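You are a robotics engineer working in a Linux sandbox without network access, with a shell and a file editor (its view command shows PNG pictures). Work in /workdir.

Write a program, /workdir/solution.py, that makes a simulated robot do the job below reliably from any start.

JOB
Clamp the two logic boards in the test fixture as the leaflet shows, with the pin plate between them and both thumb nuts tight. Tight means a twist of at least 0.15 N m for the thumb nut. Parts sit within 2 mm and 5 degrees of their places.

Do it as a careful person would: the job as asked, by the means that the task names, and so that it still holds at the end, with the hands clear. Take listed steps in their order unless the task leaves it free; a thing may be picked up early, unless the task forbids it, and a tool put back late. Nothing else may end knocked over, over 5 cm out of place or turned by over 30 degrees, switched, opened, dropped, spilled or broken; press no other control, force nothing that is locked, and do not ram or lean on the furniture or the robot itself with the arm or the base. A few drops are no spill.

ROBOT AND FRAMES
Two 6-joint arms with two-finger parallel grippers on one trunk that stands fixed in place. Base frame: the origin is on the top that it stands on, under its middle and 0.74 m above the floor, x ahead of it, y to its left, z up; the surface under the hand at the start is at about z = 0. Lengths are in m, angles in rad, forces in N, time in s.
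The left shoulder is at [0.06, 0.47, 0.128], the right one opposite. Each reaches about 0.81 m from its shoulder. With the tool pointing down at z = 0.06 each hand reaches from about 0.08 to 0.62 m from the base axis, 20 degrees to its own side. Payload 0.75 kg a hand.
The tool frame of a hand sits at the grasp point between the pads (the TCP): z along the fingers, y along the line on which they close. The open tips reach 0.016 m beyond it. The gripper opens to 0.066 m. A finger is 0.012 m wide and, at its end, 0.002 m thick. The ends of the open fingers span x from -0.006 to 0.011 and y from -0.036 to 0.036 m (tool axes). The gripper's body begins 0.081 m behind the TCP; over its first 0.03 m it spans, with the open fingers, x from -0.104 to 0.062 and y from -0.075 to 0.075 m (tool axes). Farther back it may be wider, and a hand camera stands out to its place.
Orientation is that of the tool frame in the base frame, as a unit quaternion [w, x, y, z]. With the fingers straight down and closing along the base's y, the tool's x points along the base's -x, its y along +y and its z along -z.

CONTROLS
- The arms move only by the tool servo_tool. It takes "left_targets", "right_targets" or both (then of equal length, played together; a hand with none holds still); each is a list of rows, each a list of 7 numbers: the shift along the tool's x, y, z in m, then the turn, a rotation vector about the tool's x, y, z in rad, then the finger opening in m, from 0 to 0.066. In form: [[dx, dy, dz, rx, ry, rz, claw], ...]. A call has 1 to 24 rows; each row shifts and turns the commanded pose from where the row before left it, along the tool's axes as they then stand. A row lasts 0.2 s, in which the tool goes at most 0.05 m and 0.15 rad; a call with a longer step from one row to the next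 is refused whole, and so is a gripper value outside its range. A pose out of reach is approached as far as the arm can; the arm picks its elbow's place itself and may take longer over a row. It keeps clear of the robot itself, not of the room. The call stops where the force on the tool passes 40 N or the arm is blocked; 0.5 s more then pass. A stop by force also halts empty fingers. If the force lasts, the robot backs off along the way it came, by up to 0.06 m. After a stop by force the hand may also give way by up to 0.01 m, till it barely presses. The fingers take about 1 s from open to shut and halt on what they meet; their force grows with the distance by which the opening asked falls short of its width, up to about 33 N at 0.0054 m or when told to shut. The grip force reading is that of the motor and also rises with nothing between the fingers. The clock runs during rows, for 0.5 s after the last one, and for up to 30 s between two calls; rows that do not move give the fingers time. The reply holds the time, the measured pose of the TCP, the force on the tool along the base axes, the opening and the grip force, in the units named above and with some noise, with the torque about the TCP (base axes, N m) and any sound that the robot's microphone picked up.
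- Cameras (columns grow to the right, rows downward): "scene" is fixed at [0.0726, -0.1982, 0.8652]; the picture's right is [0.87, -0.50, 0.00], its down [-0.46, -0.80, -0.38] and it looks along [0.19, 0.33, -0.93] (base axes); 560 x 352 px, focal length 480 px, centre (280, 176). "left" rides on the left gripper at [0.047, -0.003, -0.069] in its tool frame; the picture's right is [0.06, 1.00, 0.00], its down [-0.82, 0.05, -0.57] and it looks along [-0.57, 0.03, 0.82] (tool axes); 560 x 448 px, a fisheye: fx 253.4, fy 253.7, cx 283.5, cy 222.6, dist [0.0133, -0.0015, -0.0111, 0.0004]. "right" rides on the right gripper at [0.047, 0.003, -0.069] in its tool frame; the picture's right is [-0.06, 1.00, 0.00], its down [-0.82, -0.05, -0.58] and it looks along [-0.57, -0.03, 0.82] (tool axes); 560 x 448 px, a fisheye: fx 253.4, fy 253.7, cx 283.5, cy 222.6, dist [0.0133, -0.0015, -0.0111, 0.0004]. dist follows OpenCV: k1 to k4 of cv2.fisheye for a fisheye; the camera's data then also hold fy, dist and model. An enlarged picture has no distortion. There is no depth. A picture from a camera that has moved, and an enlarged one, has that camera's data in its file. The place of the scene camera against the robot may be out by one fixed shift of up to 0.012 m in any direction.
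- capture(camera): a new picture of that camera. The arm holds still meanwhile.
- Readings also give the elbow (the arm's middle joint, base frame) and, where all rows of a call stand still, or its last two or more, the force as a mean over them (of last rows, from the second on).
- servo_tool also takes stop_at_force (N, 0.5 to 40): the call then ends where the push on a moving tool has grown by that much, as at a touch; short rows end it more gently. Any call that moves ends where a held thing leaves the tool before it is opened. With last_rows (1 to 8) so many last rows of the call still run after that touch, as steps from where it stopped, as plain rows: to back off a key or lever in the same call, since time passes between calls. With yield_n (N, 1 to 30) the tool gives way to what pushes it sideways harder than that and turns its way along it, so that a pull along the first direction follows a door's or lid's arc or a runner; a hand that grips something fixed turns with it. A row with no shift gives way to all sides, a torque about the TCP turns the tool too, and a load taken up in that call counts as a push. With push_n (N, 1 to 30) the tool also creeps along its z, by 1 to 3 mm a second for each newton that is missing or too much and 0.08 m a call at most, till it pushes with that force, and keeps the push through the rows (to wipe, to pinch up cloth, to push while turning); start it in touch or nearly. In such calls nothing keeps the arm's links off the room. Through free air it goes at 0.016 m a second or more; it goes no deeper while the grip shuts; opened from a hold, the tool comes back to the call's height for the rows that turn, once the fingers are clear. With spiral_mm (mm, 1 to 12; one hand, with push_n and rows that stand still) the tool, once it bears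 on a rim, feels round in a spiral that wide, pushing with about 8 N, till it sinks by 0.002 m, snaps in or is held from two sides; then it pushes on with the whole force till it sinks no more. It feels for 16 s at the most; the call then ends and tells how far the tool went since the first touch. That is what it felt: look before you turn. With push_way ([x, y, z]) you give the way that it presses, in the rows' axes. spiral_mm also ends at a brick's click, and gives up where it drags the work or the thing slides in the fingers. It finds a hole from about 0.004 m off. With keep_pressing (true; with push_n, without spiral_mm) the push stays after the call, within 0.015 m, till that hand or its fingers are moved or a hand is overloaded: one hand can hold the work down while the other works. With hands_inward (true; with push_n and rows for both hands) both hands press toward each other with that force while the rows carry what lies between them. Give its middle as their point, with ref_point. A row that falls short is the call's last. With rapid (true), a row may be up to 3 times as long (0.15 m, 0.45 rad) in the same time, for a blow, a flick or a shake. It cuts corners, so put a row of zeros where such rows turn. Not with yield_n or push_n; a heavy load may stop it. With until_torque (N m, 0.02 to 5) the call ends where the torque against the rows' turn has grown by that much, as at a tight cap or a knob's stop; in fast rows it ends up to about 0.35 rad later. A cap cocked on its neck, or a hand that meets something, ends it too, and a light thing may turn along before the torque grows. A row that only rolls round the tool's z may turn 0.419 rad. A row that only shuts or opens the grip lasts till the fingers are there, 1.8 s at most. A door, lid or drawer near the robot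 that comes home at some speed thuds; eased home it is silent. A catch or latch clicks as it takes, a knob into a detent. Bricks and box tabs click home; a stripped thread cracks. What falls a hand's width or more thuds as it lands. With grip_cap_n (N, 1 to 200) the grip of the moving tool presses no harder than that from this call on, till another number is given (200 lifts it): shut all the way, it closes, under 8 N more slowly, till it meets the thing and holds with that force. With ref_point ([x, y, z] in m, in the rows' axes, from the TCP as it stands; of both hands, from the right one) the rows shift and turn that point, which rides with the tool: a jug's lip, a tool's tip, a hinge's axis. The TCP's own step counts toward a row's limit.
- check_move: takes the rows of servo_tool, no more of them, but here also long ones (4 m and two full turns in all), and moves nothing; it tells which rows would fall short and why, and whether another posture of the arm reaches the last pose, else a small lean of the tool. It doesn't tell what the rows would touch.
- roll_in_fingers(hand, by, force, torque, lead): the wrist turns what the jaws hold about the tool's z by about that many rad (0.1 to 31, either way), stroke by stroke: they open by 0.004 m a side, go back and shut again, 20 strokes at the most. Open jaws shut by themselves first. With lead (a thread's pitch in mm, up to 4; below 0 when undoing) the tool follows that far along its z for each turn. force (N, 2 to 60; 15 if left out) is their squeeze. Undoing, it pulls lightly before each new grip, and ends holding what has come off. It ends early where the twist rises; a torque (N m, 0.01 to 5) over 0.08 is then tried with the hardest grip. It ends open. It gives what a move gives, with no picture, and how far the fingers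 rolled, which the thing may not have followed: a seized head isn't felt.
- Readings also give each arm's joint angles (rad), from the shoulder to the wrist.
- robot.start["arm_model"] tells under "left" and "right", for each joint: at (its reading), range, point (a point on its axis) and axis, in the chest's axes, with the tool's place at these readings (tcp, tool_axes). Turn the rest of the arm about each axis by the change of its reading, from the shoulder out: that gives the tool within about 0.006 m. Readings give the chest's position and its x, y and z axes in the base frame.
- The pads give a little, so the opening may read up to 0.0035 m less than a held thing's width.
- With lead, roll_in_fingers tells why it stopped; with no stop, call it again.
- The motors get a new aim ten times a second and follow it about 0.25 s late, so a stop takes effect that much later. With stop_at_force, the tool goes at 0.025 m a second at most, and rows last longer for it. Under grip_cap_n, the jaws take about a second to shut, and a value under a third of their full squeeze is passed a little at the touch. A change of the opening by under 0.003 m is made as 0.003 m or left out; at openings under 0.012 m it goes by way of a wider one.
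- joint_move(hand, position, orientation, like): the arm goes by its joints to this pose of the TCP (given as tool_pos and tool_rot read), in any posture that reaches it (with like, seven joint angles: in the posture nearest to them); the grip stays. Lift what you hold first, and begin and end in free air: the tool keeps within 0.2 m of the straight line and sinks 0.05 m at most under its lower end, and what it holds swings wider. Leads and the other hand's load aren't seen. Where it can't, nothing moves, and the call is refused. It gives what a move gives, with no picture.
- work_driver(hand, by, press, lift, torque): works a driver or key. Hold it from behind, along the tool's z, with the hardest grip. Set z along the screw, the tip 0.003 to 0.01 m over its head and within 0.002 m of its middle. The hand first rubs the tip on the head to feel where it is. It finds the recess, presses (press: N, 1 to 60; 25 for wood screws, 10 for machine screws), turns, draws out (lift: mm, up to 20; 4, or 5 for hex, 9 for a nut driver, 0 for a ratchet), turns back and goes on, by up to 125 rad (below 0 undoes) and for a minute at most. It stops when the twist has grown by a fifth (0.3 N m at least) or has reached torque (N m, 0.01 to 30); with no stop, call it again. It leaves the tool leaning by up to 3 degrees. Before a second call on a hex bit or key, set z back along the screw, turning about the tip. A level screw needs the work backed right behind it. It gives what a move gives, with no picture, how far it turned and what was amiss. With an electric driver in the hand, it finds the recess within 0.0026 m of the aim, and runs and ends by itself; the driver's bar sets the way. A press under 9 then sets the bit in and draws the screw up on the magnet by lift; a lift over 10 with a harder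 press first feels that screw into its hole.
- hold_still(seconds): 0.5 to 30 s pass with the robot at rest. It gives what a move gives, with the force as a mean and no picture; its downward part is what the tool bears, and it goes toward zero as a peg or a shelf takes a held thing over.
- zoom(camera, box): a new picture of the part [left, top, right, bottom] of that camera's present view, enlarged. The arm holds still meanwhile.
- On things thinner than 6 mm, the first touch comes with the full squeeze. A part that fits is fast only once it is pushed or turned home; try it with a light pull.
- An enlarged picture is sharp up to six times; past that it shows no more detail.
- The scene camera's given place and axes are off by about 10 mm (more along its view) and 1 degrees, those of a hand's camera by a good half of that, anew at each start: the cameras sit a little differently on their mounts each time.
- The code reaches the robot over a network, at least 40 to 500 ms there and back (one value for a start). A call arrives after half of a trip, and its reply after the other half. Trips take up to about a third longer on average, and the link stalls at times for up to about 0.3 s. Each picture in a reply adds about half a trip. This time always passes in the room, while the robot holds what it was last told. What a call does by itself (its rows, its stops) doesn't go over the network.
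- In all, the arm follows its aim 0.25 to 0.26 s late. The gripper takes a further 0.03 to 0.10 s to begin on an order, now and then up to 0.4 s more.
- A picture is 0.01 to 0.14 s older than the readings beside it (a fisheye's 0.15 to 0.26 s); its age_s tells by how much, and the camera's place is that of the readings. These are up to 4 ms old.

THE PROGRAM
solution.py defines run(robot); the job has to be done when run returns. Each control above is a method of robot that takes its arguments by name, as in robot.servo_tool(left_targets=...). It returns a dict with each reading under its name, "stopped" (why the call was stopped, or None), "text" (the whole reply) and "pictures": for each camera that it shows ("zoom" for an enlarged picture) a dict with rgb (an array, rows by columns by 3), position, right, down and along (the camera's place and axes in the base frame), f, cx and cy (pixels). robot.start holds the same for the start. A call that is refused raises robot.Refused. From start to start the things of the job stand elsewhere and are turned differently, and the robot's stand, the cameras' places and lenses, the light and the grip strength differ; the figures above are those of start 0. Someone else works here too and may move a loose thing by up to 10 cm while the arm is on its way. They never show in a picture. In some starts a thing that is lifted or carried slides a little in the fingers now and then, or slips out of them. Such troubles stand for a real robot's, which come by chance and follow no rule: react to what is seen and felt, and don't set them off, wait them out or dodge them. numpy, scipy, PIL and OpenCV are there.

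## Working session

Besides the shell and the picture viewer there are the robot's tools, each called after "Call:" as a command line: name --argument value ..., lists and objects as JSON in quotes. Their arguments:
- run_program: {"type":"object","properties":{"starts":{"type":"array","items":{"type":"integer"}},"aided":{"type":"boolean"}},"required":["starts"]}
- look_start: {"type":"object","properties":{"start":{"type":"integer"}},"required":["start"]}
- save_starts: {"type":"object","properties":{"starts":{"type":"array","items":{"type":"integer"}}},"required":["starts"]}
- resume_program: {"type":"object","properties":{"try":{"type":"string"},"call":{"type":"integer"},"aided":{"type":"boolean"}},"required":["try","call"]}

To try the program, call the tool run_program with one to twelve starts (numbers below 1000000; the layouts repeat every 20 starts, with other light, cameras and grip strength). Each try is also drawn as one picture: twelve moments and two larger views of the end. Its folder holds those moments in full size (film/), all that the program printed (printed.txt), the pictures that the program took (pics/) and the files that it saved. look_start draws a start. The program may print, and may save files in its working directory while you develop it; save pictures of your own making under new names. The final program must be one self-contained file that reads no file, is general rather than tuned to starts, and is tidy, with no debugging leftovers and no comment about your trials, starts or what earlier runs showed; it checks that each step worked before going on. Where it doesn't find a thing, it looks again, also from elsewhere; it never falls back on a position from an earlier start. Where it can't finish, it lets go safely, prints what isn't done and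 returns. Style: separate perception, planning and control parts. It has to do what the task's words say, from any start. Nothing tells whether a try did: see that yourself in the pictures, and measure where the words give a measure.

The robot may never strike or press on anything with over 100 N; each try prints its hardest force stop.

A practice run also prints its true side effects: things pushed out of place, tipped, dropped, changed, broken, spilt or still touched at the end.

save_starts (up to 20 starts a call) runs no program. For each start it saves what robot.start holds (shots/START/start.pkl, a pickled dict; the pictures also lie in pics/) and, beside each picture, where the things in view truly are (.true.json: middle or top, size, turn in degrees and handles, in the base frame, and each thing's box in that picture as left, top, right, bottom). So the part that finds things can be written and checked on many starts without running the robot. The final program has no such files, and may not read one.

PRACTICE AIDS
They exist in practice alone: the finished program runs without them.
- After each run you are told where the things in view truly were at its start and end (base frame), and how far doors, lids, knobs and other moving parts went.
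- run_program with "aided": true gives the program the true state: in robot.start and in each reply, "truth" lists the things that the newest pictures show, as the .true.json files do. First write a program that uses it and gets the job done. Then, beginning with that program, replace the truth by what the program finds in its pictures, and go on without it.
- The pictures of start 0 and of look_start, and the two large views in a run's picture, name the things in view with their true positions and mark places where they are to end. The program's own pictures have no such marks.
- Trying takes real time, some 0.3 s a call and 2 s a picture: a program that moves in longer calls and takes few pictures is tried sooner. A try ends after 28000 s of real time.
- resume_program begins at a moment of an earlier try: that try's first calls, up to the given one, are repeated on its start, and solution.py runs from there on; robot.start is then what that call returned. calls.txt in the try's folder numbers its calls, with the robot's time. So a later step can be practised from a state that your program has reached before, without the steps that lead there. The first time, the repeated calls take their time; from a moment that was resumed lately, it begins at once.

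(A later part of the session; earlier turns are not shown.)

```bash
cd /workdir && ls && wc -l src/*.py && cat src/00_head.py src/10_perception.py
```

```text
dev
pics
runs
shots
solution.py
src
start0
   89 src/00_head.py
  572 src/10_perception.py
  229 src/20_planning.py
  225 src/30_control.py
  160 src/35_bench.py
  286 src/40_job.py
 1561 total
"""Clamps two logic boards and the pin plate in the test fixture and tightens both thumb nuts.

The file has five parts: geometry, perception, planning, control and the job itself.
Poses are 4 x 4 matrices. A thing's own frame lies in the middle of its underside, x along
its length (ports at -x) and z up. Lengths are in m unless multiplied by MM.
"""
from dataclasses import dataclass
from itertools import product

import cv2
import numpy as np
from scipy.spatial.transform import Rotation

MM = 1e-3
DEG = np.pi / 180


# ======================================================================================
# Geometry
# ======================================================================================

def rotation(vector):
    return Rotation.from_rotvec(vector).as_matrix()


def rotation_vector(matrix):
    return Rotation.from_matrix(matrix).as_rotvec()


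def pose(turn=np.eye(3), place=(0, 0, 0)):
    result = np.eye(4)
    result[:3, :3], result[:3, 3] = turn, place
    return result


def flat(x=0.0, y=0.0, z=0.0, yaw=0.0):
    """A level pose."""
    return pose(rotation([0, 0, yaw]), (x, y, z))


def inverse(frame):
    return pose(frame[:3, :3].T, -frame[:3, :3].T @ frame[:3, 3])


def transform(frame, points):
    return np.asarray(points) @ frame[:3, :3].T + frame[:3, 3]


def nudge(step):
    """The pose made of a shift and a rotation vector."""
    return pose(rotation(step[3:]), step[:3])


def difference(start, end):
    """The shift and rotation vector that lead from one pose to another, in the first one's axes."""
    change = inverse(start) @ end
    return np.r_[change[:3, 3], rotation_vector(change[:3, :3])]


def yaw_of(frame):
    return np.arctan2(frame[1, 0], frame[0, 0])


def tilt_of(frame):
    return np.arccos(np.clip(frame[2, 2], -1, 1))


def levelled(frame):
    return flat(*frame[:3, 3], yaw_of(frame))


def raised(frame, height):
    return flat(z=height) @ frame


def tilted(frame, degrees, pivot):
    """A pose turned about its own x and y, round a point on its z."""
    return frame @ flat(z=pivot) @ pose(rotation(np.r_[degrees, 0] * DEG)) @ flat(z=-pivot)


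def apart(one, other):
    """The level distance between two poses."""
    return np.linalg.norm(one[:2, 3] - other[:2, 3])


def wrap(angle, period=2 * np.pi):
    return (angle + period / 2) % period - period / 2


# ======================================================================================
# Perception: pictures, and fitting the edges of a known shape to them
# ======================================================================================

GREY = np.ones(3) / 3
TINTS = {'green': (-0.6, 1.0, -0.4), 'blue': (-0.7, -0.3, 1.0), 'beige': (0.7, 0.3, -1.0),
         'red': (1.0, -0.8, -0.2), 'brass': (0.05, 0.85, -0.85)}


def colour_gain(rgb):
    """Gains that make the picture's many grey things grey and their middle brightness 110."""
    pixels = rgb[::3, ::3].reshape(-1, 3).astype(float)
    pixels = pixels[(pixels.min(1) > 45) & (pixels.max(1) < 235)]
    return np.median(pixels.mean(1)[:, None] / pixels, 0) * 110 / np.median(pixels)


def sample(image, pixels):
    pixels = np.clip(pixels, -1e4, 1e4).astype(np.float32)
    return cv2.remap(image, pixels[..., 0], pixels[..., 1], cv2.INTER_CUBIC,
                     borderMode=cv2.BORDER_REPLICATE)


class View:
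    """One picture with its lens."""

    def __init__(self, picture, gain):
        self.rgb = (picture['rgb'] * gain).astype(np.float32)
        self.size = np.array(self.rgb.shape[1::-1])
        self.focal = np.array([picture['f'], picture.get('fy', picture['f'])])
        self.centre = np.array([picture['cx'], picture['cy']]) - 0.5
        self.fisheye = picture['dist'] if picture.get('model') == 'fisheye' else None
        axes = np.column_stack([picture['right'], picture['down'], picture['along']])
        self.given = pose(Rotation.from_matrix(axes).as_matrix(), picture['position'])
        self.hidden = np.zeros(self.rgb.shape[:2], np.uint8)
        self._channels = {}

    def project(self, points):
        if self.fisheye is None:
            return points[..., :2] / np.maximum(points[..., 2:], 1e-4) * self.focal + self.centre
        radius = np.hypot(points[..., 0], points[..., 1]) + 1e-12
        angle = np.arctan2(radius, points[..., 2])
        bent = angle * (1 + sum(k * angle ** (2 * i + 2) for i, k in enumerate(self.fisheye)))
        return points[..., :2] * (bent / radius)[..., None] * self.focal + self.centre

    def box_round(self, points):
        """The square within the picture that comes nearest to holding these points."""
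        pixels = np.clip(self.project(points), 0, self.size)
        low, high = pixels.min(0), pixels.max(0)
        half = np.clip((high - low).max() / 2, 40, self.size.min() / 2)
        middle = np.clip((low + high) / 2, half, self.size - half)
        return [int(value) for value in (*(middle - half), *(middle + half))]

    def channel(self, weights):
        key = tuple(weights)
        if key not in self._channels:
            self._channels[key] = cv2.GaussianBlur(self.rgb @ np.float32(weights), (0, 0), 0.8)
        return self._channels[key]

    def hide(self, points, below=255):
        """Marks the convex hull of these points (camera frame) as hiding all below a height (mm)."""
        hull = cv2.convexHull(np.clip(self.project(points), -3000, 3000).astype(np.int32))
        self.hidden = np.maximum(self.hidden, cv2.fillConvexPoly(np.zeros_like(self.hidden), hull, int(below)))

    def shows(self, pixels, heights=0):
        inside = ((pixels > 3) & (pixels < self.size - 4)).all(-1)
        if self.fisheye is not None:
            inside &= np.linalg.norm((pixels - self.centre) / self.focal, axis=-1) < 1.06
        column, row = np.moveaxis(np.clip(pixels, 0, self.size - 1).astype(int), -1, 0)
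        return inside & (self.hidden[row, column] <= np.maximum(heights, 0))

    def unwarp(self, image, plane, xs, ys):
        """The image laid onto the z = 0 plane of a frame (rows along y), and where that is seen."""
        x, y = np.meshgrid(xs, ys)
        pixels = self.project(transform(plane, np.dstack([x, y, 0 * x])))
        return sample(image, pixels), self.shows(pixels)


# An edge is an array of samples, each a point, the edge's direction there and its outward
# direction. Shapes are drawn in mm.

def line(start, end, outward, count):
    start, end = np.array(start, float), np.array(end, float)
    share = ((np.arange(count) + 0.5) / count)[:, None]
    along = (end - start) / np.linalg.norm(end - start)
    return np.stack([start + share * (end - start), np.tile(along, (count, 1)),
                     np.tile(outward, (count, 1))], 1)


def rectangle(x0, x1, half, z, spacing=2.0):
    nx, ny = (max(3, int(length / spacing)) for length in (x1 - x0, 2 * half))
    return np.vstack([line((x0 + 1, y, z), (x1 - 1, y, z), (0, np.sign(y), 0), nx) for y in (-half, half)]
                     + [line((x, 1 - half, z), (x, half - 1, z), (side, 0, 0), ny)
                        for x, side in ((x0, -1), (x1, 1))])


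def circle(x, y, z, radius, count=16):
    angle = np.arange(count) * 2 * np.pi / count
    outward = np.column_stack([np.cos(angle), np.sin(angle), 0 * angle])
    return np.stack([(x, y, z) + radius * outward, outward[:, [1, 0, 2]] * (-1, 1, 0), outward], 1)


def flanks(x, y, z0, z1, radius, eye, count):
    """The two outlines of an upright cylinder."""
    towards = eye[:2] - (x, y)
    middle = np.arctan2(towards[1], towards[0])
    spread = np.arccos(min(radius / np.hypot(*towards), 1))
    sides = [np.array([np.cos(a), np.sin(a), 0]) for a in (middle - spread, middle + spread)]
    return np.vstack([line((x, y, z0) + radius * s, (x, y, z1) + radius * s, s, count) for s in sides])


def faces(edge, eye):
    """Which samples have their outward side turned to the eye."""
    return ((eye - edge[:, 0]) * edge[:, 2]).sum(1) > 0


def outline(edge, eye, foot):
    """The outline of an upright wall: its foot where it faces the eye, else its top."""
    edge = edge.copy()
    edge[faces(edge, eye), 0, 2] = foot
    return edge


def inner_rim(edge, eye):
    """The part of a hole's rim behind which the hole's wall is not seen."""
    return edge[faces(edge, eye)]


@dataclass
class Matches:
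    """Model points, the pixels where they were found and the direction in which that counts."""
    points: np.ndarray
    pixels: np.ndarray
    normals: np.ndarray
    sought: int

    @staticmethod
    def join(groups):
        groups = [Matches(np.zeros((0, 3)), np.zeros((0, 2)), np.zeros((0, 2)), 0)] + list(groups)
        return Matches(*(np.vstack([getattr(g, name) for g in groups])
                         for name in ('points', 'pixels', 'normals')), sum(g.sought for g in groups))

    def residuals(self, view, frame):
        return ((view.project(transform(frame, self.points)) - self.pixels) * self.normals).sum(1)


def match_edge(view, frame, edge, weights, sign, reach):
    """Looks across each sample for a step in a colour channel (sign 1: it falls outward, 0: any)."""
    points = edge[:, 0] * MM
    pixels = view.project(transform(frame, points))
    seen = view.shows(pixels, edge[:, 0, 2])
    if not seen.any():
        return Matches.join([])
    edge, points, pixels = edge[seen], points[seen], pixels[seen]
    along, outward = (view.project(transform(frame, points + 1e-4 * edge[:, k])) - pixels for k in (1, 2))
    along /= np.linalg.norm(along, axis=1)[:, None] + 1e-12
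    normals = along[:, ::-1] * (1, -1)
    normals *= np.where((normals * outward).sum(1) < 0, -1, 1)[:, None]
    offsets = np.arange(-reach - 1, reach + 1.01, 0.5)
    across = pixels[:, None] + offsets[:, None] * normals[:, None]
    profile = sum(sample(view.channel(weights), across + k * along[:, None]) for k in (-1, 0, 1)) / 3
    step = profile[:, :-2] - profile[:, 2:]
    step, offsets = (step * sign if sign else np.abs(step)), offsets[1:-1]
    best = 1 + np.argmax((step * (1 - 0.4 * (offsets / reach) ** 2))[:, 1:-1], 1)
    before, peak, after = (step[np.arange(len(best)), best + k] for k in (-1, 0, 1))
    shift = 0.25 * (before - after) / np.minimum(before - 2 * peak + after, -1e-6)
    found = (peak > 2.5) & (np.abs(shift) < 0.75)
    pixels = pixels + normals * (offsets[best] + shift)[:, None]
    return Matches(points[found], pixels[found], normals[found], len(points))


def best_shift(view, frame, groups, xs, ys, zs):
    """The pose, shifted by one of these steps (mm), in which a shape's edges show the most contrast."""
    shifts = np.stack(np.meshgrid(xs, ys, zs), -1).reshape(-1, 1, 3)
    score = np.zeros(len(shifts))
    for edge, weights, sign in groups:
        edge = edge[::len(edge) // 60 + 1]
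        outside, inside = (view.project(transform(frame, (edge[:, 0] + k * edge[:, 2] + shifts) * MM))
                           for k in (0.7, -0.7))
        step = sample(view.channel(weights), inside) - sample(view.channel(weights), outside)
        step = step * sign if sign else np.abs(step)
        score += (np.clip(step, -10, 25) * (view.shows(outside) & view.shows(inside))).sum(1)
    return frame @ pose(place=shifts[np.argmax(score), 0] * MM)


def spread(shift, tilt, yaw=5 * DEG):
    """How far a pose may be out along and about its three axes."""
    return np.array([shift, shift, shift, tilt, tilt, yaw])


def solve_pose(view, frame, matches, tolerance, prior, slack):
    """The pose that best explains the matches, held loosely to a prior one."""
    for _ in range(4):
        residuals = matches.residuals(view, frame)
        jacobian = np.column_stack([(matches.residuals(view, frame @ nudge(1e-6 * axis)) - residuals) / 1e-6
                                    for axis in np.eye(6)])
        pull, step = difference(frame, prior), np.zeros(6)
        for _ in range(4):
            weight = 1 / (1 + ((residuals + jacobian @ step) / tolerance) ** 2) ** 2 / tolerance ** 2
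            step = np.linalg.solve((jacobian.T * weight) @ jacobian + np.diag(slack ** -2.0),
                                   pull / slack ** 2 - jacobian.T @ (weight * residuals))
        frame = frame @ nudge(step)
    return frame


@dataclass
class Fit:
    frame: np.ndarray       # the thing in the camera's frame
    support: int            # samples that lie on an edge
    in_view: int

    @property
    def share(self):
        return self.support / max(self.in_view, 1)

    def beats(self, other):
        return other is None or self.support * self.share > other.support * other.share

    def holds(self, support=60):
        return self.support >= support and self.share > 0.6


def fit_shape(view, shape, guess, reach, slack=(20 * MM, 8 * DEG), rough=0.0, landmarks=None):
    """Pulls a shape onto a picture, from a guess that may be `reach` out.

    shape(eye) lists (edge, channel weights, sign). `rough` is how uneven the true edges are.
    """
    frame, slack = guess, spread(*slack)
    scale = view.focal[0] / max(guess[2, 3], 0.04)
    finest = max(2.5, 3 * rough * scale)
    reaches = [max(reach * scale, finest)]
    while reaches[-1] > finest:
        reaches.append(max(finest, 0.6 * reaches[-1]))
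    for pixels in reaches + [finest]:
        eye = inverse(frame)[:3, 3] / MM
        groups = [match_edge(view, frame, *group, np.ceil(pixels)) for group in shape(eye)]
        matches = Matches.join(groups + ([landmarks] if landmarks else []))
        frame = solve_pose(view, frame, matches, 0.3 * pixels, guess, slack)
    support = int((np.abs(matches.residuals(view, frame)) < 0.4 * finest).sum())
    return Fit(frame, support, matches.sought)


# --------------------------------------------------------------------------------------
# The fingers, which tell where a hand's camera really sits
# --------------------------------------------------------------------------------------

TIP_REACH = 15.1 * MM       # from the TCP to the fingers' ends
TIP_MIDDLE = 3.9 * MM       # the middle of their ends along the tool's x


def finger_corners(opening, side):
    """Front and back corner of a finger's end, and points up its outer and its back edge (mm)."""
    corners = np.array([(8.85, 0, 15.0), (-0.97, 0, 15.1), (8.85, 2.2, 15.0),
                        (12.8, 10.06, -4), (-13.7, 3.55, -20)])
    return (corners + (0, opening / MM / 2, 0)) * (1, side, 1)


def finger_edges(opening):
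    edges = []
    for side in (-1, 1):
        front, back, outer, up_outer, up_back = finger_corners(opening, side)
        for start, end, outward in ((front, back, (0, -side, 0)), (outer, up_outer, (1, 0, 1)),
                                    (back, up_back, (0, -side, 0))):
            edges.append(line(start + 0.1 * (end - start), end + 0.1 * (start - end), outward, 18))
    return np.vstack(edges)


def find_tool(view, guess, opening):
    """The tool's frame as its own camera sees it, from the outline of the fingers."""
    groups, steps = [(finger_edges(opening), GREY, -1)], np.arange(-14, 14.1)
    view.hidden[:] = 0
    return fit_shape(view, lambda eye: groups, best_shift(view, guess, groups, steps, steps, 1.5 * steps),
                     1.5 * MM, slack=(5 * MM, 0.25 * DEG, 0.25 * DEG))


def hide_fingers(view, tool, opening):
    for side in (-1, 1):
        front, back, outer, up_outer, up_back = finger_corners(opening - 2 * MM, side)
        corners = [front + (1, 0, 1), back, outer + (1, 0, 1), up_back, 2 * up_back - back,
                   outer + 2.6 * (up_outer - outer) + (1, 0, 0), up_back + (0, side * 60, -20)]
        view.hide(transform(tool, np.array(corners) * MM))


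# --------------------------------------------------------------------------------------
# The loose parts
# --------------------------------------------------------------------------------------

PINS = ((-27, -8), (27, 3))
STUD_X = 52


def board_shape(tint, shields):
    colour = np.array(TINTS[tint])

    def shape(eye):
        holes = np.vstack([inner_rim(circle(x, y, 2.2, 1.85, 20), eye) for x, y in PINS])
        ports = np.vstack([line((-31, y, 3.3), (-24, y, 3.3), (0, side, 0), 7)
                           for y, side in ((0, -1), (3.5, 1), (7, -1), (10.5, 1))])
        return [(outline(rectangle(-34, 34, 15, 2.4), eye, 0.4), colour + 0.25 * GREY, 1),
                (ports, (1, -0.2, -0.8), 1),
                (np.vstack([rectangle(*span, 11, 3.55) for span in shields]), 0.6 * GREY - colour, 1),
                (holes, colour + 0.25 * GREY, -1)]
    return shape


def plate_shape(eye):
    colour = np.array(TINTS['beige']) + 0.3 * GREY
    return [(outline(rectangle(-38, 38, 19, 5.9), eye, 0.2), colour, 1),
            (rectangle(-37, -34, 9, 6.1, 1.0), GREY, -1),
            (np.vstack([circle(x, y, 5.9, 1.83) for x, y in PINS]), colour, -1)]


def bar_shape(eye):
    colour = np.array(TINTS['red'])
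    cuts = [circle(x, 0, 7.9, 3.6, 24) for x in (-STUD_X, STUD_X)]
    cuts += [line((x + side * 2.7, -8, 7.9), (x + side * 2.7, 8, 7.9), (side, 0, 0), 10)
             for x in (-27, 27) for side in (-1, 1)]
    return [(outline(rectangle(-64, 64, 16, 7.9), eye, 0.2), colour, 1),
            (inner_rim(np.vstack(cuts), eye), colour, -1)]


def nut_shape(eye):
    top, low = circle(0, 0, 15.05, 12.65, 96), circle(0, 0, 4.8, 12.65, 96)
    rim = np.vstack([top[~faces(top, eye)], low[faces(low, eye)]])
    if np.hypot(*eye[:2]) > 0.25 * eye[2]:
        rim = np.vstack([rim, flanks(0, 0, 6, 14, 12.93, eye, 12)])
    return [(rim, TINTS['brass'], 1), (circle(0, 0, 16, 3.32, 48), (0.1, 0.9, 0), -1)]


@dataclass(frozen=True)
class Part:
    name: str
    tint: str
    shape: object
    size: tuple             # length, width and height
    turns: int              # in how many ways round it looks the same; 0 for a round thing
    seat: float             # height of its underside in the fixture
    guide_top: float        # height of the tips of the pins or studs that take it
    ledge: float            # height of what lies under the fingers there
    grip_height: float      # height of the fingers' ends over its underside
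    rough: float = 0.0


DECK, PLATE_TOP, PIN_TOP, BAR_TOP, STUD_TOP = np.array([20.35, 37.8, 46.8, 49.6, 57.6]) * MM
GREEN = Part('green logic board', 'green', board_shape('green', ((-20, -2), (2, 20))),
             (68 * MM, 30 * MM, 3.6 * MM), 1, 28.0 * MM, PIN_TOP, DECK, -4.0 * MM)
PLATE = Part('pin plate', 'beige', plate_shape,
             (76 * MM, 38 * MM, 6 * MM), 1, 31.8 * MM, PIN_TOP, DECK, -3.5 * MM)
BLUE = Part('blue logic board', 'blue', board_shape('blue', ((-20, 8), (11, 20))),
            (68 * MM, 30 * MM, 3.6 * MM), 1, 37.8 * MM, PIN_TOP, PLATE_TOP, -2.5 * MM)
BAR = Part('pressure bar', 'red', bar_shape,
           (128 * MM, 32 * MM, 8 * MM), 2, 41.6 * MM, STUD_TOP, PLATE_TOP, -1.5 * MM)
NUT = Part('thumb nut', 'brass', nut_shape,
           (26 * MM, 26 * MM, 16 * MM), 0, BAR_TOP, STUD_TOP, BAR_TOP, 3.5 * MM, rough=0.3 * MM)
BLOCK = Part("fixture's block", 'beige', None, (62 * MM, 24 * MM, 28 * MM), 2, 0, 0, 0, 0)


@dataclass(eq=False)
class Thing:
    part: Part
    frame: np.ndarray


def hull(part, margin=0.0):
    """The corners of a prism round a part."""
    length, width, height = part.size
    corners = list(product((-1, 1), repeat=2)) if part.turns else circle(0, 0, 0, 1.02)[:, 0, :2]
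    return np.array([(x * (length / 2 + margin), y * (width / 2 + margin), z)
                     for x, y in corners for z in (0, height)])


def middle_of(part, frame):
    return transform(frame, (0, 0, part.size[2] / 2))


def facing(part, frame, like):
    """Of the poses in which a part looks the same, the one that is turned most like another."""
    turn = wrap(yaw_of(like) - yaw_of(frame))
    return frame @ flat(yaw=turn - wrap(turn, 2 * np.pi / part.turns) if part.turns else turn)


def colour_masks(rgb, tint):
    """Where a colour shows, allowing for glare on metal and for beige that the light bleaches."""
    red, green, blue = np.moveaxis(np.maximum(rgb, 1), -1, 0)
    yellow = (red < 1.55 * green) & (red > 0.93 * green)
    if tint == 'red':
        return [(red > 1.5 * green) & (green < 1.35 * blue) & (red - green > 25)]
    if tint == 'beige':
        yellow &= green < 1.8 * blue
        return [yellow & (green > 1.1 * blue) & (green > 85) & (red - blue > 25),
                yellow & (green > 1.02 * blue) & (green > 140)]
    mask = {'green': (green > 1.2 * red) & (green > 1.1 * blue) & (green - red > 12),
            'blue': (blue > 1.22 * red) & (blue > 1.12 * green) & (blue - red > 18),
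            'brass': yellow & (green > 1.65 * blue) & (green - blue > 18)}[tint]
    glare = rgb.min(2) > 1.55 * np.median(green[green > 1] if green.max() > 1 else green)
    return [mask | glare & (cv2.dilate(mask.astype(np.uint8), np.ones((13, 13))) > 0), mask]


def spot(view, ground, part, extent):
    """Level poses, in the frame `ground`, of the patches that have the part's colour and size."""
    length, width, height = part.size
    cell, gaps = 1.0 * MM, 7 if part.tint in ('green', 'blue') else 3
    xs, ys = (np.arange(low, high, cell) for low, high in extent)
    rgb, seen = view.unwarp(view.rgb, ground @ flat(z=0.8 * height), xs, ys)
    patches = []
    for mask in colour_masks(rgb * seen[..., None], part.tint):
        mask = cv2.morphologyEx(mask.astype(np.uint8), cv2.MORPH_CLOSE, np.ones((gaps, gaps)))
        for contour in cv2.findContours(mask, cv2.RETR_EXTERNAL, cv2.CHAIN_APPROX_SIMPLE)[0]:
            (column, row), sides, angle = cv2.minAreaRect(contour)
            long, short = (max(sides) + 1) * cell, (min(sides) + 1) * cell
            misfit = max(abs(np.log(long / length)), abs(np.log(short / width)))
            if misfit < 0.45:
                yaw = wrap((angle + 90 * (sides[0] < sides[1])) * DEG, np.pi)
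                patches.append((misfit, flat(xs[0] + column * cell, ys[0] + row * cell, 0, yaw)))
    found = []
    for _, frame in sorted(patches, key=lambda patch: patch[0]):
        if all(apart(frame, other) > width / 2 for other in found):
            found.append(frame)
    return found


def fit_part(view, part, guesses):
    """The best fit from these guesses, each tried as it is, then shifted, then also tilted."""
    best, steps = None, np.arange(-10, 10.1)
    for trial, tilt in enumerate([(0, 0), (0, 0), (22, 0), (-22, 0), (0, 22), (0, -22)]):
        for guess in guesses:
            frame = tilted(guess, tilt, part.size[2])
            if trial:
                frame = best_shift(view, frame, part.shape(inverse(frame)[:3, 3] / MM), steps, steps, (0, -4, 4))
            fit = fit_shape(view, part.shape, frame, (5 if trial else 2.5) * MM, rough=part.rough)
            best = fit if fit.beats(best) else best
        if best.holds() and best.share > 0.8:
            break
    return best


def find_part(view, part, guess):
    """A part near a level guess. It may lie higher, tilted or end for end."""
    patches = spot(view, guess, part, ((-0.09, 0.09), (-0.09, 0.09)))
    if not patches:
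        return None
    patch = guess @ min(patches, key=lambda frame: np.hypot(*frame[:2, 3]))
    eye_height = inverse(patch)[2, 3]
    guesses = [pose(patch[:3, :3], patch[:3, 3] * (1 - rise / eye_height)) for rise in (0, 35 * MM)]
    fit = fit_part(view, part, guesses)
    if part.turns == 1:
        turned = fit_part(view, part, [fit.frame @ flat(yaw=np.pi)])
        fit = turned if turned.beats(fit) else fit
    return fit if fit.holds() else None


# --------------------------------------------------------------------------------------
# The fixture
# --------------------------------------------------------------------------------------

def block_shape(eye):
    return [(outline(rectangle(-31.05, 31.05, 12.1, 27.85), eye, 20.2), TINTS['beige'], 1)]


def fixture_shape(covered):
    """The fixture's edges that stay in sight with these parts on it."""
    def shape(eye):
        screws = [(x, y) for x in (-58, 58) for y in (-32, 32)]
        groups = [(np.vstack([circle(x, y, 20.4, 2.24, 12) for x, y in screws]), GREY, 1),
                  (np.vstack([circle(x, y, 20.7, 0.8, 6) for x, y in screws]), GREY, -1)]
        if not covered:
            groups += block_shape(eye)
        if BAR not in covered:
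            groups.append((np.vstack([circle(x, 0, 41.6, 7.03, 32) for x in (-STUD_X, STUD_X)]), GREY, 0))
        return groups + [(np.vstack([circle(x, 0, 57.6, 2.02, 16) for x in (-STUD_X, STUD_X)]), GREY, 0)]
    return shape


class Lettering:
    """The lettering on the fixture's deck, learnt from one picture and found again in others."""
    CELL = 0.2 * MM
    XS, YS = np.arange(-50, 50, 0.2) * MM, np.arange(-42, 42, 0.2) * MM
    HALF = (25, 18)

    def __init__(self, view, frame):
        image, seen = self._deck(view, frame)
        self.patches = []
        for y, span in ((-29, 30), (27, 15)):
            for x in range(-span, span + 1, 5):
                column, row = np.searchsorted(self.XS, x * MM), np.searchsorted(self.YS, y * MM)
                window = self._window(column, row, 0)
                if seen[window].all() and image[window].std() > 6:
                    self.patches.append((column, row, image[window]))

    @classmethod
    def _deck(cls, view, frame):
        image, seen = view.unwarp(view.channel(GREY), frame @ flat(z=DECK), cls.XS, cls.YS)
        return cv2.GaussianBlur(image, (0, 0), 1.2), seen

    @classmethod
    def _window(cls, column, row, margin):
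        wide, high = cls.HALF[0] + margin, cls.HALF[1] + margin
        return slice(row - high, row + high + 1), slice(column - wide, column + wide + 1)

    @classmethod
    def reads_forward(cls, view, frame):
        """Whether the longer line lies at -y, as it does when the frame is the right way round."""
        image, _ = cls._deck(view, frame)
        ends = (np.abs(cls.XS) > 22 * MM) & (np.abs(cls.XS) < 33 * MM)
        near, far = (np.median(image[np.abs(cls.YS - y) < 2 * MM][:, ends].std(1)) for y in (-29 * MM, 29 * MM))
        return near > far

    def match(self, view, frame, reach):
        image, seen = self._deck(view, frame)
        margin = int(1.5 * reach / self.CELL)
        points, targets, sought = [], [], 0
        for column, row, patch in self.patches:
            lines = np.flatnonzero(seen[self._window(column, row, 0)].all(1))
            if len(lines) < 0.6 * len(patch):
                continue
            sought += 1
            around = image[self._window(column, row, margin)][lines[0]:lines[-1] + 1 + 2 * margin]
            score = cv2.matchTemplate(around, patch[lines[0]:lines[-1] + 1], cv2.TM_CCOEFF_NORMED)
            j, i = np.unravel_index(np.argmax(score), score.shape)
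            if score[j, i] < 0.7 or min(i, j) == 0 or max(i, j) == 2 * margin:
                continue
            shift = [k - margin + 0.5 * (a - c) / min(a - 2 * b + c, -1e-9)
                     for k, (a, b, c) in ((i, score[j, i - 1:i + 2]), (j, score[j - 1:j + 2, i]))]
            points.append((self.XS[column], self.YS[row], DECK))
            targets.append(np.add(points[-1], np.r_[shift, 0] * self.CELL))
        points, targets = np.reshape(points, (-1, 3)), np.reshape(targets, (-1, 3))
        pixels = view.project(transform(frame, targets))
        copies = 4
        return Matches(np.repeat(points, copies, 0), np.repeat(pixels, copies, 0),
                       np.tile(np.eye(2), (len(points) * copies // 2, 1)), sought * copies)


def acquire_fixture(view, guess):
    """The bare fixture, from a rough pose that may be tilted and the wrong way round."""
    best = None
    for tilt in sorted(product((0, -3.5, 3.5, -7, 7), repeat=2), key=np.linalg.norm)[:21]:
        frame = fit_shape(view, block_shape, tilted(guess, tilt, DECK), 5 * MM, (30 * MM, 0.4 * DEG)).frame
        fit = fit_shape(view, fixture_shape(()), frame, 2 * MM)
        if best is None or fit.share > best.share:
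            best = fit
        if best.share > 0.85:
            break
    turn = 0 if Lettering.reads_forward(view, best.frame) else np.pi
    return fit_shape(view, fixture_shape(()), best.frame @ flat(yaw=turn), 1 * MM)


def topmost(placed):
    """The flat part that lies uppermost in the fixture, or None."""
    return next((thing.part for thing in placed[::-1] if thing.part.turns), None)


def track_fixture(view, lettering, guess, placed, tilt):
    """The fixture with these things on it, from a pose that is right to some millimetres and about this tilt."""
    shape, top = fixture_shape([thing.part for thing in placed]), topmost(placed)
    eye = inverse(guess)[:3, 3] / MM
    groups = shape(eye)
    if top is not None:
        seat = np.array([(0, 0, top.seat / MM), (0, 0, 0), (0, 0, 0)])
        groups += [(edge + seat, *look) for edge, *look in top.shape(eye - seat[0])]
    hidden, best, steps = view.hidden, None, np.arange(-9, 9.1)
    for yaw, rise in product((0, 1.5, -1.5), (0, 3, -3)):
        view.hidden = hidden
        frame = best_shift(view, guess @ flat(z=rise * MM, yaw=yaw * DEG), groups, steps, steps, 0)
        for thing in placed:
            height = thing.frame[2, 3] + thing.part.size[2]
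            view.hide(transform(frame @ thing.frame, hull(thing.part, 1 * MM)), height / MM)
        for reach in (2.5 * MM, 1.2 * MM):
            fit = fit_shape(view, shape, frame, reach, (6 * MM, tilt), landmarks=lettering.match(view, frame, reach))
            frame = fit.frame
        best = fit if fit.beats(best) else best
        if best.holds(25) and best.share > 0.85:
            break
    return best
```

```bash
cd /workdir && cat src/20_planning.py src/30_control.py
```

```text
# ======================================================================================
# Planning: kinematics, paths and grips
# ======================================================================================

class Trouble(Exception):
    """A step did not work out."""


class FixtureLost(Trouble):
    """The fixture is not where it was."""


def gap(start, end):
    """The shift and rotation vector that lead from one pose to another, in the base's axes."""
    return np.r_[end[:3, 3] - start[:3, 3], rotation_vector(end[:3, :3] @ start[:3, :3].T)]


def bearing(start, end):
    return np.arctan2(end[1] - start[1], end[0] - start[0])


class Chain:
    """An arm's kinematics, from the model in robot.start."""

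    def __init__(self, start, side):
        model = start['arm_model'][side]
        self.used = [i for i, axis in enumerate(model['axis']) if any(axis)]
        chest = pose(Rotation.from_matrix(np.transpose(start['chest axes'])).as_matrix(), start['chest position'])
        self.points = transform(chest, np.array(model['point'])[self.used])
        self.axes = np.array(model['axis'])[self.used] @ chest[:3, :3].T
        self.axes /= np.linalg.norm(self.axes, axis=1)[:, None]
        self.home = np.array(model['at'])[self.used]
        self.limits = np.array(model['range'])[self.used]
        self.tool = chest @ pose(Rotation.from_matrix(np.transpose(model['tool_axes'])).as_matrix(), model['tcp'])
        self.shoulder = self.points[1]

    def forward(self, joints):
        """The tool's pose and its Jacobian (base axes)."""
        frame, points, axes = np.eye(4), [], []
        turns = Rotation.from_rotvec(self.axes * (joints - self.home)[:, None]).as_matrix()
        for turn, point, axis in zip(turns, self.points, self.axes):
            points.append(transform(frame, point))
            axes.append(frame[:3, :3] @ axis)
            frame = frame @ pose(turn, point - turn @ point)
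        frame = frame @ self.tool
        return frame, np.hstack([np.cross(axes, frame[:3, 3] - np.array(points)), axes]).T

    def follow(self, target, joints):
        """The joint angles near the given ones that reach a pose, or None."""
        for _ in range(30):
            frame, jacobian = self.forward(joints)
            error = gap(frame, target)
            if np.abs(error).max() < 1e-5:
                return joints
            step = np.linalg.solve(jacobian.T @ jacobian + 1e-6 * np.eye(6), jacobian.T @ error)
            joints = joints + step * min(1, 0.4 / np.abs(step).max())
        return None

    def solve(self, target, margin=0.03):
        """The elbow-up joint angles that reach a pose and keep this far from their limits, or None."""
        seed = self.home.copy()
        swing = bearing(self.shoulder, target[:3, 3]) - bearing(self.shoulder, self.tool[:3, 3])
        seed[0] += wrap(swing) * self.axes[0, 2]
        seed[5] += wrap(yaw_of(target) - yaw_of(self.tool) - swing) * self.axes[5, 2]
        joints = self.follow(target, seed)
        if joints is None:
            return None
        joints[5] = wrap(joints[5])
        inside = (joints > self.limits[:, 0] + margin) & (joints < self.limits[:, 1] - margin)
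        return joints if inside.all() else None

    def path(self, joints, target, stride):
        """Joint angles, row by row, that take the tool along a straight line and ease in and out."""
        end = self.solve(target)
        if end is None:
            raise Trouble('a pose is out of reach')
        start = self.forward(joints)[0]
        shift = target[:3, 3] - start[:3, 3]
        turn = max(np.abs(end - joints).max(), abs(end[0] - joints[0]) + abs(end[5] - joints[5]))
        count = int(max(np.linalg.norm(shift) / stride, turn / 0.085)) + 1
        steps = []
        for time in np.arange(1, count + 1) / count:
            share = time * time * (3 - 2 * time)
            between = joints + share * (end - joints)
            steps.append(self.follow(pose(self.forward(between)[0][:3, :3], start[:3, 3] + share * shift), between))
            if steps[-1] is None:
                raise Trouble('a path leaves the reach of the arm')
        return steps

    def yaw_for_roll(self, place, roll):
        """The yaw that the tool has, pointing down at a place, with the wrist rolled this far."""
        return bearing(self.shoulder, place) + np.pi - roll


POINTING_DOWN = pose(np.diag([1.0, -1.0, -1.0]))
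TRAVEL_HEIGHT = 95 * MM     # of the TCP over the fixture's foot
STROKE = 2.6                # the wrist turns a nut from -STROKE to STROKE
MOST_LEAN = 20 * DEG        # of the gripper over the bench, so that its body clears the studs
FIXTURE_SIZE = (132 * MM, 80 * MM)
GRIPPER_BODY = [(x, y, -81 * MM) for x in (-104 * MM, 62 * MM) for y in (-75 * MM, 75 * MM)]


def grip_pose(part, yaw, pitch=0.0):
    """The tool's pose in the frame of a part that it holds. A round part lies on the wrist's axis."""
    tip = (TIP_MIDDLE if part.turns else 0, 0, TIP_REACH)
    return (flat(z=part.grip_height, yaw=yaw) @ POINTING_DOWN
            @ pose(rotation([0, pitch, 0])) @ pose(place=np.negative(tip)))


def gripped_as(part, frame):
    """The pose that the grip assumes for a part: its own, or if it leans too far, one round its lower edge."""
    axis = np.cross(frame[:3, 2], (0, 0, 1))
    turn = rotation(axis / (np.linalg.norm(axis) + 1e-9) * max(tilt_of(frame) - MOST_LEAN, 0)) @ frame[:3, :3]
    depth = part.size[2] / 2 + part.size[1] / 2 * abs(turn[:, 2] @ frame[:3, 1])
    return pose(turn, middle_of(part, frame)) @ flat(z=-depth)


def clear_opening(part):
    """The opening with which the fingers pass on both sides of a part."""
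    return part.size[1] + 12 * MM


def strain(hand, tools):
    """How awkward these tool poses are for an arm; infinite if one is out of reach."""
    total = 0.0
    for tool in tools:
        joints = hand.chain.solve(hand.as_read(tool), margin=0.12)
        if joints is None:
            return np.inf
        total += 0.1 / joints[2] + 0.02 * joints[5] ** 2
    return total / len(tools)


def room_at(points, fixture, things):
    """How far the nearest of these points is, sideways, from the fixture and from other things."""
    outlines = [(FIXTURE_SIZE, fixture)] + [(thing.part.size[:2], thing.frame) for thing in things]
    return min((np.abs(transform(inverse(frame), points)[:, :2]) - np.divide(size, 2)).max(1).min()
               for size, frame in outlines)


def crowding(tool, opening, fixture, things):
    """How near the fingers come to other things, and how far the gripper leaves the work area."""
    fingers = transform(tool, [(x, side * (opening / 2 + out), TIP_REACH) for side in (-1, 1)
                               for x, out in ((-7 * MM, 3 * MM), (12 * MM, 8 * MM))])
    overhang = np.linalg.norm(transform(tool, GRIPPER_BODY)[:, :2] - fixture[:2, 3], axis=1).max() - 0.18
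    return np.clip(1 - room_at(fingers, fixture, things) / (10 * MM), 0, 2) + 3 * max(overhang, 0)


def way_out(thing, fixture, things):
    """The short level shift that gives a hemmed-in thing the most room."""
    corners = hull(thing.part)
    points = transform(thing.frame, np.vstack([corners * (share, 1, 0) for share in (0, 0.5, 1)]))
    shifts = 25 * MM * circle(0, 0, 0, 1)[:, 0]
    return pose(place=max(shifts, key=lambda shift: room_at(points + shift, fixture, things)))


@dataclass
class Plan:
    hand: object
    thing: Thing
    grip: np.ndarray        # the tool in the part's frame
    goal: np.ndarray        # the part's place in the fixture's frame, at height 0

    def repeats(self, other):
        """Whether both plans bring the same hand to the fixture in the same way."""
        return self.hand is other.hand and np.allclose(self.goal @ self.grip, other.goal @ other.grip, atol=0.03)

    def from_goal(self, frame):
        """A pose of the hand's map, in the frame of the goal."""
        return inverse(self.hand.fixture @ self.goal) @ frame


def ways_to_place(hand, part, places):
    """The grips and goals among which a hand can choose."""
    for place in places:
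        if part.turns:
            for yaw, pitch, turn in product((0, np.pi), (0, -8, 8, -16, 16), range(part.turns)):
                yield grip_pose(part, yaw, pitch * DEG), place @ flat(yaw=turn * np.pi), abs(pitch * DEG)
        else:
            at_stud = hand.chain.yaw_for_roll((hand.fixture @ place)[:3, 3], -STROKE) - yaw_of(hand.fixture)
            for yaw in np.arange(0, 360, 30) * DEG:
                yield grip_pose(part, yaw), place @ flat(yaw=at_stud - yaw), 0.0


def is_threaded(part, relative):
    """Whether a pose, given in the frame of the part's goal, is on the pins or studs."""
    return (np.hypot(*relative[:2, 3]) < 10 * MM and tilt_of(relative) < 15 * DEG
            and part.seat - 8 * MM < relative[2, 3] < part.guide_top + 8 * MM)


def choose_plan(hands, choices, places, things, failed):
    """The easiest way to bring one of these things to one of these places. One that is there goes first."""
    best, least = None, np.inf
    for hand, thing in product(hands, choices):
        part, others = thing.part, [other for other in things if other is not thing]
        start = gripped_as(part, thing.frame)
        for grip, goal, cost in ways_to_place(hand, part, places):
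            plan = Plan(hand, thing, grip, goal)
            cost += 0.06 * sum(map(plan.repeats, failed)) ** 2
            if not is_threaded(part, plan.from_goal(thing.frame)):
                cost += 10 + crowding(start @ grip, clear_opening(part), hand.fixture, others)
            if cost < least:
                tools = [start @ grip, hand.fixture @ raised(goal, part.seat) @ grip]
                tools += [raised(tool, hand.ground + TRAVEL_HEIGHT - tool[2, 3]) for tool in tools]
                cost += strain(hand, tools)
            if cost < least:
                best, least = plan, cost
    if best is None:
        raise Trouble(f'neither hand can bring the {choices[0].part.name} to its place')
    return best


def release_pose(plan, held, place):
    """The tool's pose, turned as for the planned grip, that brings the middle of a held part to a place."""
    part, tool = plan.thing.part, place @ plan.grip
    return pose(place=middle_of(part, place) - middle_of(part, tool @ held)) @ tool


def misplacement(part, relative):
    """How far the worse end of a part lies from its goal, sideways."""
    ends = np.array([(side * 0.4 * part.size[0] * bool(part.turns), 0, 0) for side in (-1, 1)])
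    turn = wrap(yaw_of(relative), 2 * np.pi / max(part.turns, 1))
    return np.linalg.norm(transform(flat(*relative[:2, 3], 0, turn), ends) - ends, axis=1).max()


def is_seated(part, relative):
    """Whether a pose, given in the frame of the part's goal, is the part's seat."""
    return (misplacement(part, relative) < 1.8 * MM and abs(relative[2, 3] - part.seat) < 2 * MM
            and tilt_of(relative) < 3.5 * DEG)
# ======================================================================================
# Control: one arm with its gripper and its camera
# ======================================================================================

FULL_OPENING = 0.066
MAX_ROWS = 24
ROW_RESOLUTION = np.repeat([0.1 * MM, 0.01 * DEG], 3)
CONTACT = 6.5       # N; more than the joints' friction shows of itself in the upward force


class Arm:
    """Moves an arm by its readings, making up for the sag and the friction of its joints.

    A joint only follows once its aim trails or leads by some slack (the two rows below).
    The slack grows with the load, and is refined from where each free move ends.
    """
    SLACK = np.array([(-2.2, 0, -2.5, -2.5, -3, -3.5), (2.2, -3, -2, 2.5, 3, 3.5)]) * 1e-3
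    SLACK_PER_REACH = np.array([(0, -63, -33, 0, 0, 0), (0, 0, 0, 0, 0, 0)]) * 1e-3
    STICKING = np.array([0.8, 2.0, 1.5, 1.5, 1.5, 2.0]) * 1e-3

    def __init__(self, robot, side):
        self.robot, self.side = robot, side
        self.chain = Chain(robot.start, side)
        self.slack = self.SLACK.copy()
        self.opening = FULL_OPENING
        self.sinking_force = 0.0        # the upward force reading while sinking through free air
        self._read(robot.start)
        self.command, self.command_known = self.reading, False

    def _call(self, control, **arguments):
        try:
            return getattr(self.robot, control)(**arguments)
        except self.robot.Refused as refusal:
            raise Trouble(f'{control} was refused: {refusal}') from refusal

    def _read(self, reply):
        w, x, y, z = reply[self.side + '_tool_rot']
        self.reading = pose(Rotation.from_quat([x, y, z, w]).as_matrix(), reply[self.side + '_tool_pos'])
        angles = np.array(reply[self.side + '_joint angles'])[self.chain.used]
        joints = self.chain.follow(self.reading, angles)
        self.joints = angles if joints is None else joints
        self.width = reply[self.side + '_grip_width']
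        self.force = np.array(reply[self.side + '_ft_force'])
        self.twist = -self.reading[:3, 2] @ reply[self.side + '_moment']

    @property
    def wrist(self):
        """How far the last joint is rolled about the tool's z."""
        return self.joints[5] * np.sign(self.chain.axes[5] @ self.chain.tool[:3, 2])

    @property
    def pressing(self):
        """The force with which the tool bears on what is under it."""
        return self.force[2] - self.sinking_force

    @property
    def blocked(self):
        return self.force[2] > CONTACT

    def _aim(self, joints, ways=0.0):
        """The pose to command so that the joints come to these angles, each from its way (-1 to 1)."""
        reach = np.linalg.norm(self.chain.forward(joints)[0][:2, 3] - self.chain.shoulder[:2])
        trail, lead = self.slack + reach * self.SLACK_PER_REACH
        return self.chain.forward(joints + (lead + trail) / 2 + ways * np.maximum(lead - trail, 0) / 2)[0]

    def _play(self, aims):
        """Leads the commanded pose through these poses, one row each."""
        for first in range(0, len(aims), MAX_ROWS):
            rows, command = [], self.command
            for aim in aims[first:first + MAX_ROWS]:
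                step = np.round(difference(command, aim) / ROW_RESOLUTION) * ROW_RESOLUTION
                command = command @ nudge(step)
                rows.append([*step.tolist(), self.opening])
            reply = self._call('servo_tool', **{self.side + '_targets': rows})
            self._read(reply)
            self.command = command
            if reply['stopped']:
                self.command, self.command_known = self.reading, False
                raise Trouble(f'the {self.side} arm {reply["stopped"]}')

    def go(self, target, stride=25 * MM, free=True):
        """One straight move to a pose; `free` if nothing is meant to be touched on the way."""
        steps = [self.joints] + self.chain.path(self.joints, target, stride)
        ways = np.clip((np.array(steps[1:]) - ([steps[0]] + steps[:-2])) / self.STICKING, -1, 1)
        sinks = target[2, 3] < self.reading[2, 3] - 5 * MM
        self._play([self._aim(joints, way) for joints, way in zip(steps, [ways[min(1, len(ways) - 1)], *ways])])
        if free and self.command_known and not self.blocked:
            miss = np.clip(steps[-1] - self.joints, -0.012, 0.012)
            self.slack += 0.3 * miss * np.array([1 - ways[-1], 1 + ways[-1]]) / 2
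            self.slack = np.clip(self.slack, self.SLACK - 0.02, self.SLACK + 0.02)
            if sinks:
                self.sinking_force = min(self.force[2], 2.5)

    def set_opening(self, opening):
        """Moves the fingers while the arm rests where it is."""
        self.opening = float(opening)
        self._play([self._aim(self.joints)] * 2)

    def roll(self, angle, pitch=0.0):
        """Turns the wrist, and follows a thread of this pitch."""
        count = int(abs(angle) / (0.14 if pitch else 0.41)) + 1
        turns = np.linspace(0, angle, count + 1)[1:]
        self._play([self.command @ flat(z=pitch * turn / (2 * np.pi), yaw=turn) for turn in turns])

    def twists_over(self, limit):
        """Whether the twist is over a limit in this reading and in the next."""
        if self.twist > limit:
            self.roll(0)
        return self.twist > limit

    def jump(self, target):
        """Goes to a pose by the joints, after which the commanded pose is known exactly."""
        joints = self.chain.solve(target)
        if joints is None:
            raise Trouble('a pose is out of reach')
        aim, like = self._aim(joints), np.zeros(7)
        like[self.chain.used] = joints
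        x, y, z, w = Rotation.from_matrix(aim[:3, :3]).as_quat().tolist()
        reply = self._call('joint_move', hand=self.side, position=aim[:3, 3].tolist(), orientation=[w, x, y, z],
                           like=like.tolist())
        self._read(reply)
        self.command, self.command_known = (self.reading, False) if reply['stopped'] else (aim, True)


class Hand(Arm):
    """An arm with its camera, and its own map of where the fixture is.

    The tool truly leans a few degrees from its reading. The map's poses have that taken out.
    """

    def __init__(self, robot, side):
        super().__init__(robot, side)
        picture = robot.start['pictures'][side]
        self.gain = colour_gain(picture['rgb'])
        self.lens = View(picture, self.gain)
        self.mount = inverse(self.lens.given) @ self.reading      # the tool in the camera's frame
        self.lean = np.eye(3)
        self.levelled_at = self.reading
        self.fixture = None
        self.lettering = None

    @property
    def tool(self):
        return pose(self.lean @ self.reading[:3, :3], self.reading[:3, 3])

    @property
    def camera(self):
        return self.tool @ inverse(self.mount)

    @property
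    def ground(self):
        return 0.0 if self.fixture is None else self.fixture[2, 3]

    @property
    def lean_doubt(self):
        """How much the lean may have changed with the arm's posture since it was measured."""
        change = gap(self.levelled_at, self.reading)
        return (0.1 + 3 * np.linalg.norm(change[:3]) + 0.4 * np.linalg.norm(change[3:])) * DEG

    def as_read(self, tool):
        return pose(self.lean.T @ tool[:3, :3], tool[:3, 3])

    def own_side(self, x, y, z, pitch):
        """The tool's pose at a place that is given for the left hand, pitched by so many degrees."""
        return tilted(flat(x, y * np.sign(self.chain.shoulder[1]), z, np.pi) @ POINTING_DOWN, (0, pitch), 0)

    def look(self, points=None):
        """A picture, enlarged round these points of the map if there are any."""
        if points is None:
            picture = self._call('capture', camera=self.side)['pictures'][self.side]
        else:
            box = self.lens.box_round(transform(inverse(self.camera), points))
            picture = self._call('zoom', camera=self.side, box=box)['pictures']['zoom']
        view = View(picture, self.gain)
        hide_fingers(view, self.mount, self.width)
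        return view

    def level_by(self, seen):
        """Takes the fixture, given in the camera's frame, as the measure of what is level."""
        up = (self.camera @ seen)[:3, 2]
        self.lean = rotation(np.cross(up, (0, 0, 1))) @ self.lean
        self.levelled_at = self.reading
        self.fixture = levelled(self.camera @ seen)

    def move(self, tool, **options):
        self.go(self.as_read(tool), **options)

    def lift(self, height):
        """Draws the tool straight up, from where it may touch something."""
        self.move(raised(self.tool, height), stride=8 * MM, free=False)

    def lower(self, tool):
        """Goes along the tool's z to a nearby pose in short steps. Tells whether it met nothing."""
        way = max((inverse(self.tool) @ tool)[2, 3], 0)
        for rest in np.linspace(way, 0, round(way / (3.5 * MM)) + 1)[1:]:
            self.move(tool @ flat(z=-rest), stride=3 * MM, free=False)
            if self.blocked:
                return False
        return True

    def rise(self):
        """Goes straight up until it is over everything on the bench."""
        missing = self.ground + TRAVEL_HEIGHT - self.tool[2, 3]
        if missing > 6 * MM:
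            self.move(raised(self.tool, missing), stride=12 * MM)
        if not self.command_known:
            self.jump(self.reading)

    def travel(self, tool):
        """Goes to a pose over the top of everything on the bench, more gently with something in the fingers."""
        self.rise()
        missing = self.ground + TRAVEL_HEIGHT - tool[2, 3]
        self.move(raised(tool, max(missing, 0)), stride=(25 if self.opening else 14) * MM)
        if missing > 6 * MM:
            self.move(tool, stride=12 * MM)

    def settle(self, tool, sideways, upward, free=True):
        """Goes to a nearby pose and corrects until it is reached about this closely, or something is met."""
        for ease in np.r_[np.ones(5), np.linspace(1.1, 2, 7)]:
            miss = gap(self.tool, tool)
            if max(np.hypot(*miss[:2]) / sideways, abs(miss[2]) / upward, np.abs(miss[3:]).max() / (0.6 * DEG)) < ease:
                return
            self.move(raised(tool, -miss[2]) if abs(miss[2]) < upward / 2 else tool, stride=8 * MM, free=free)
            if self.blocked:
                return
```

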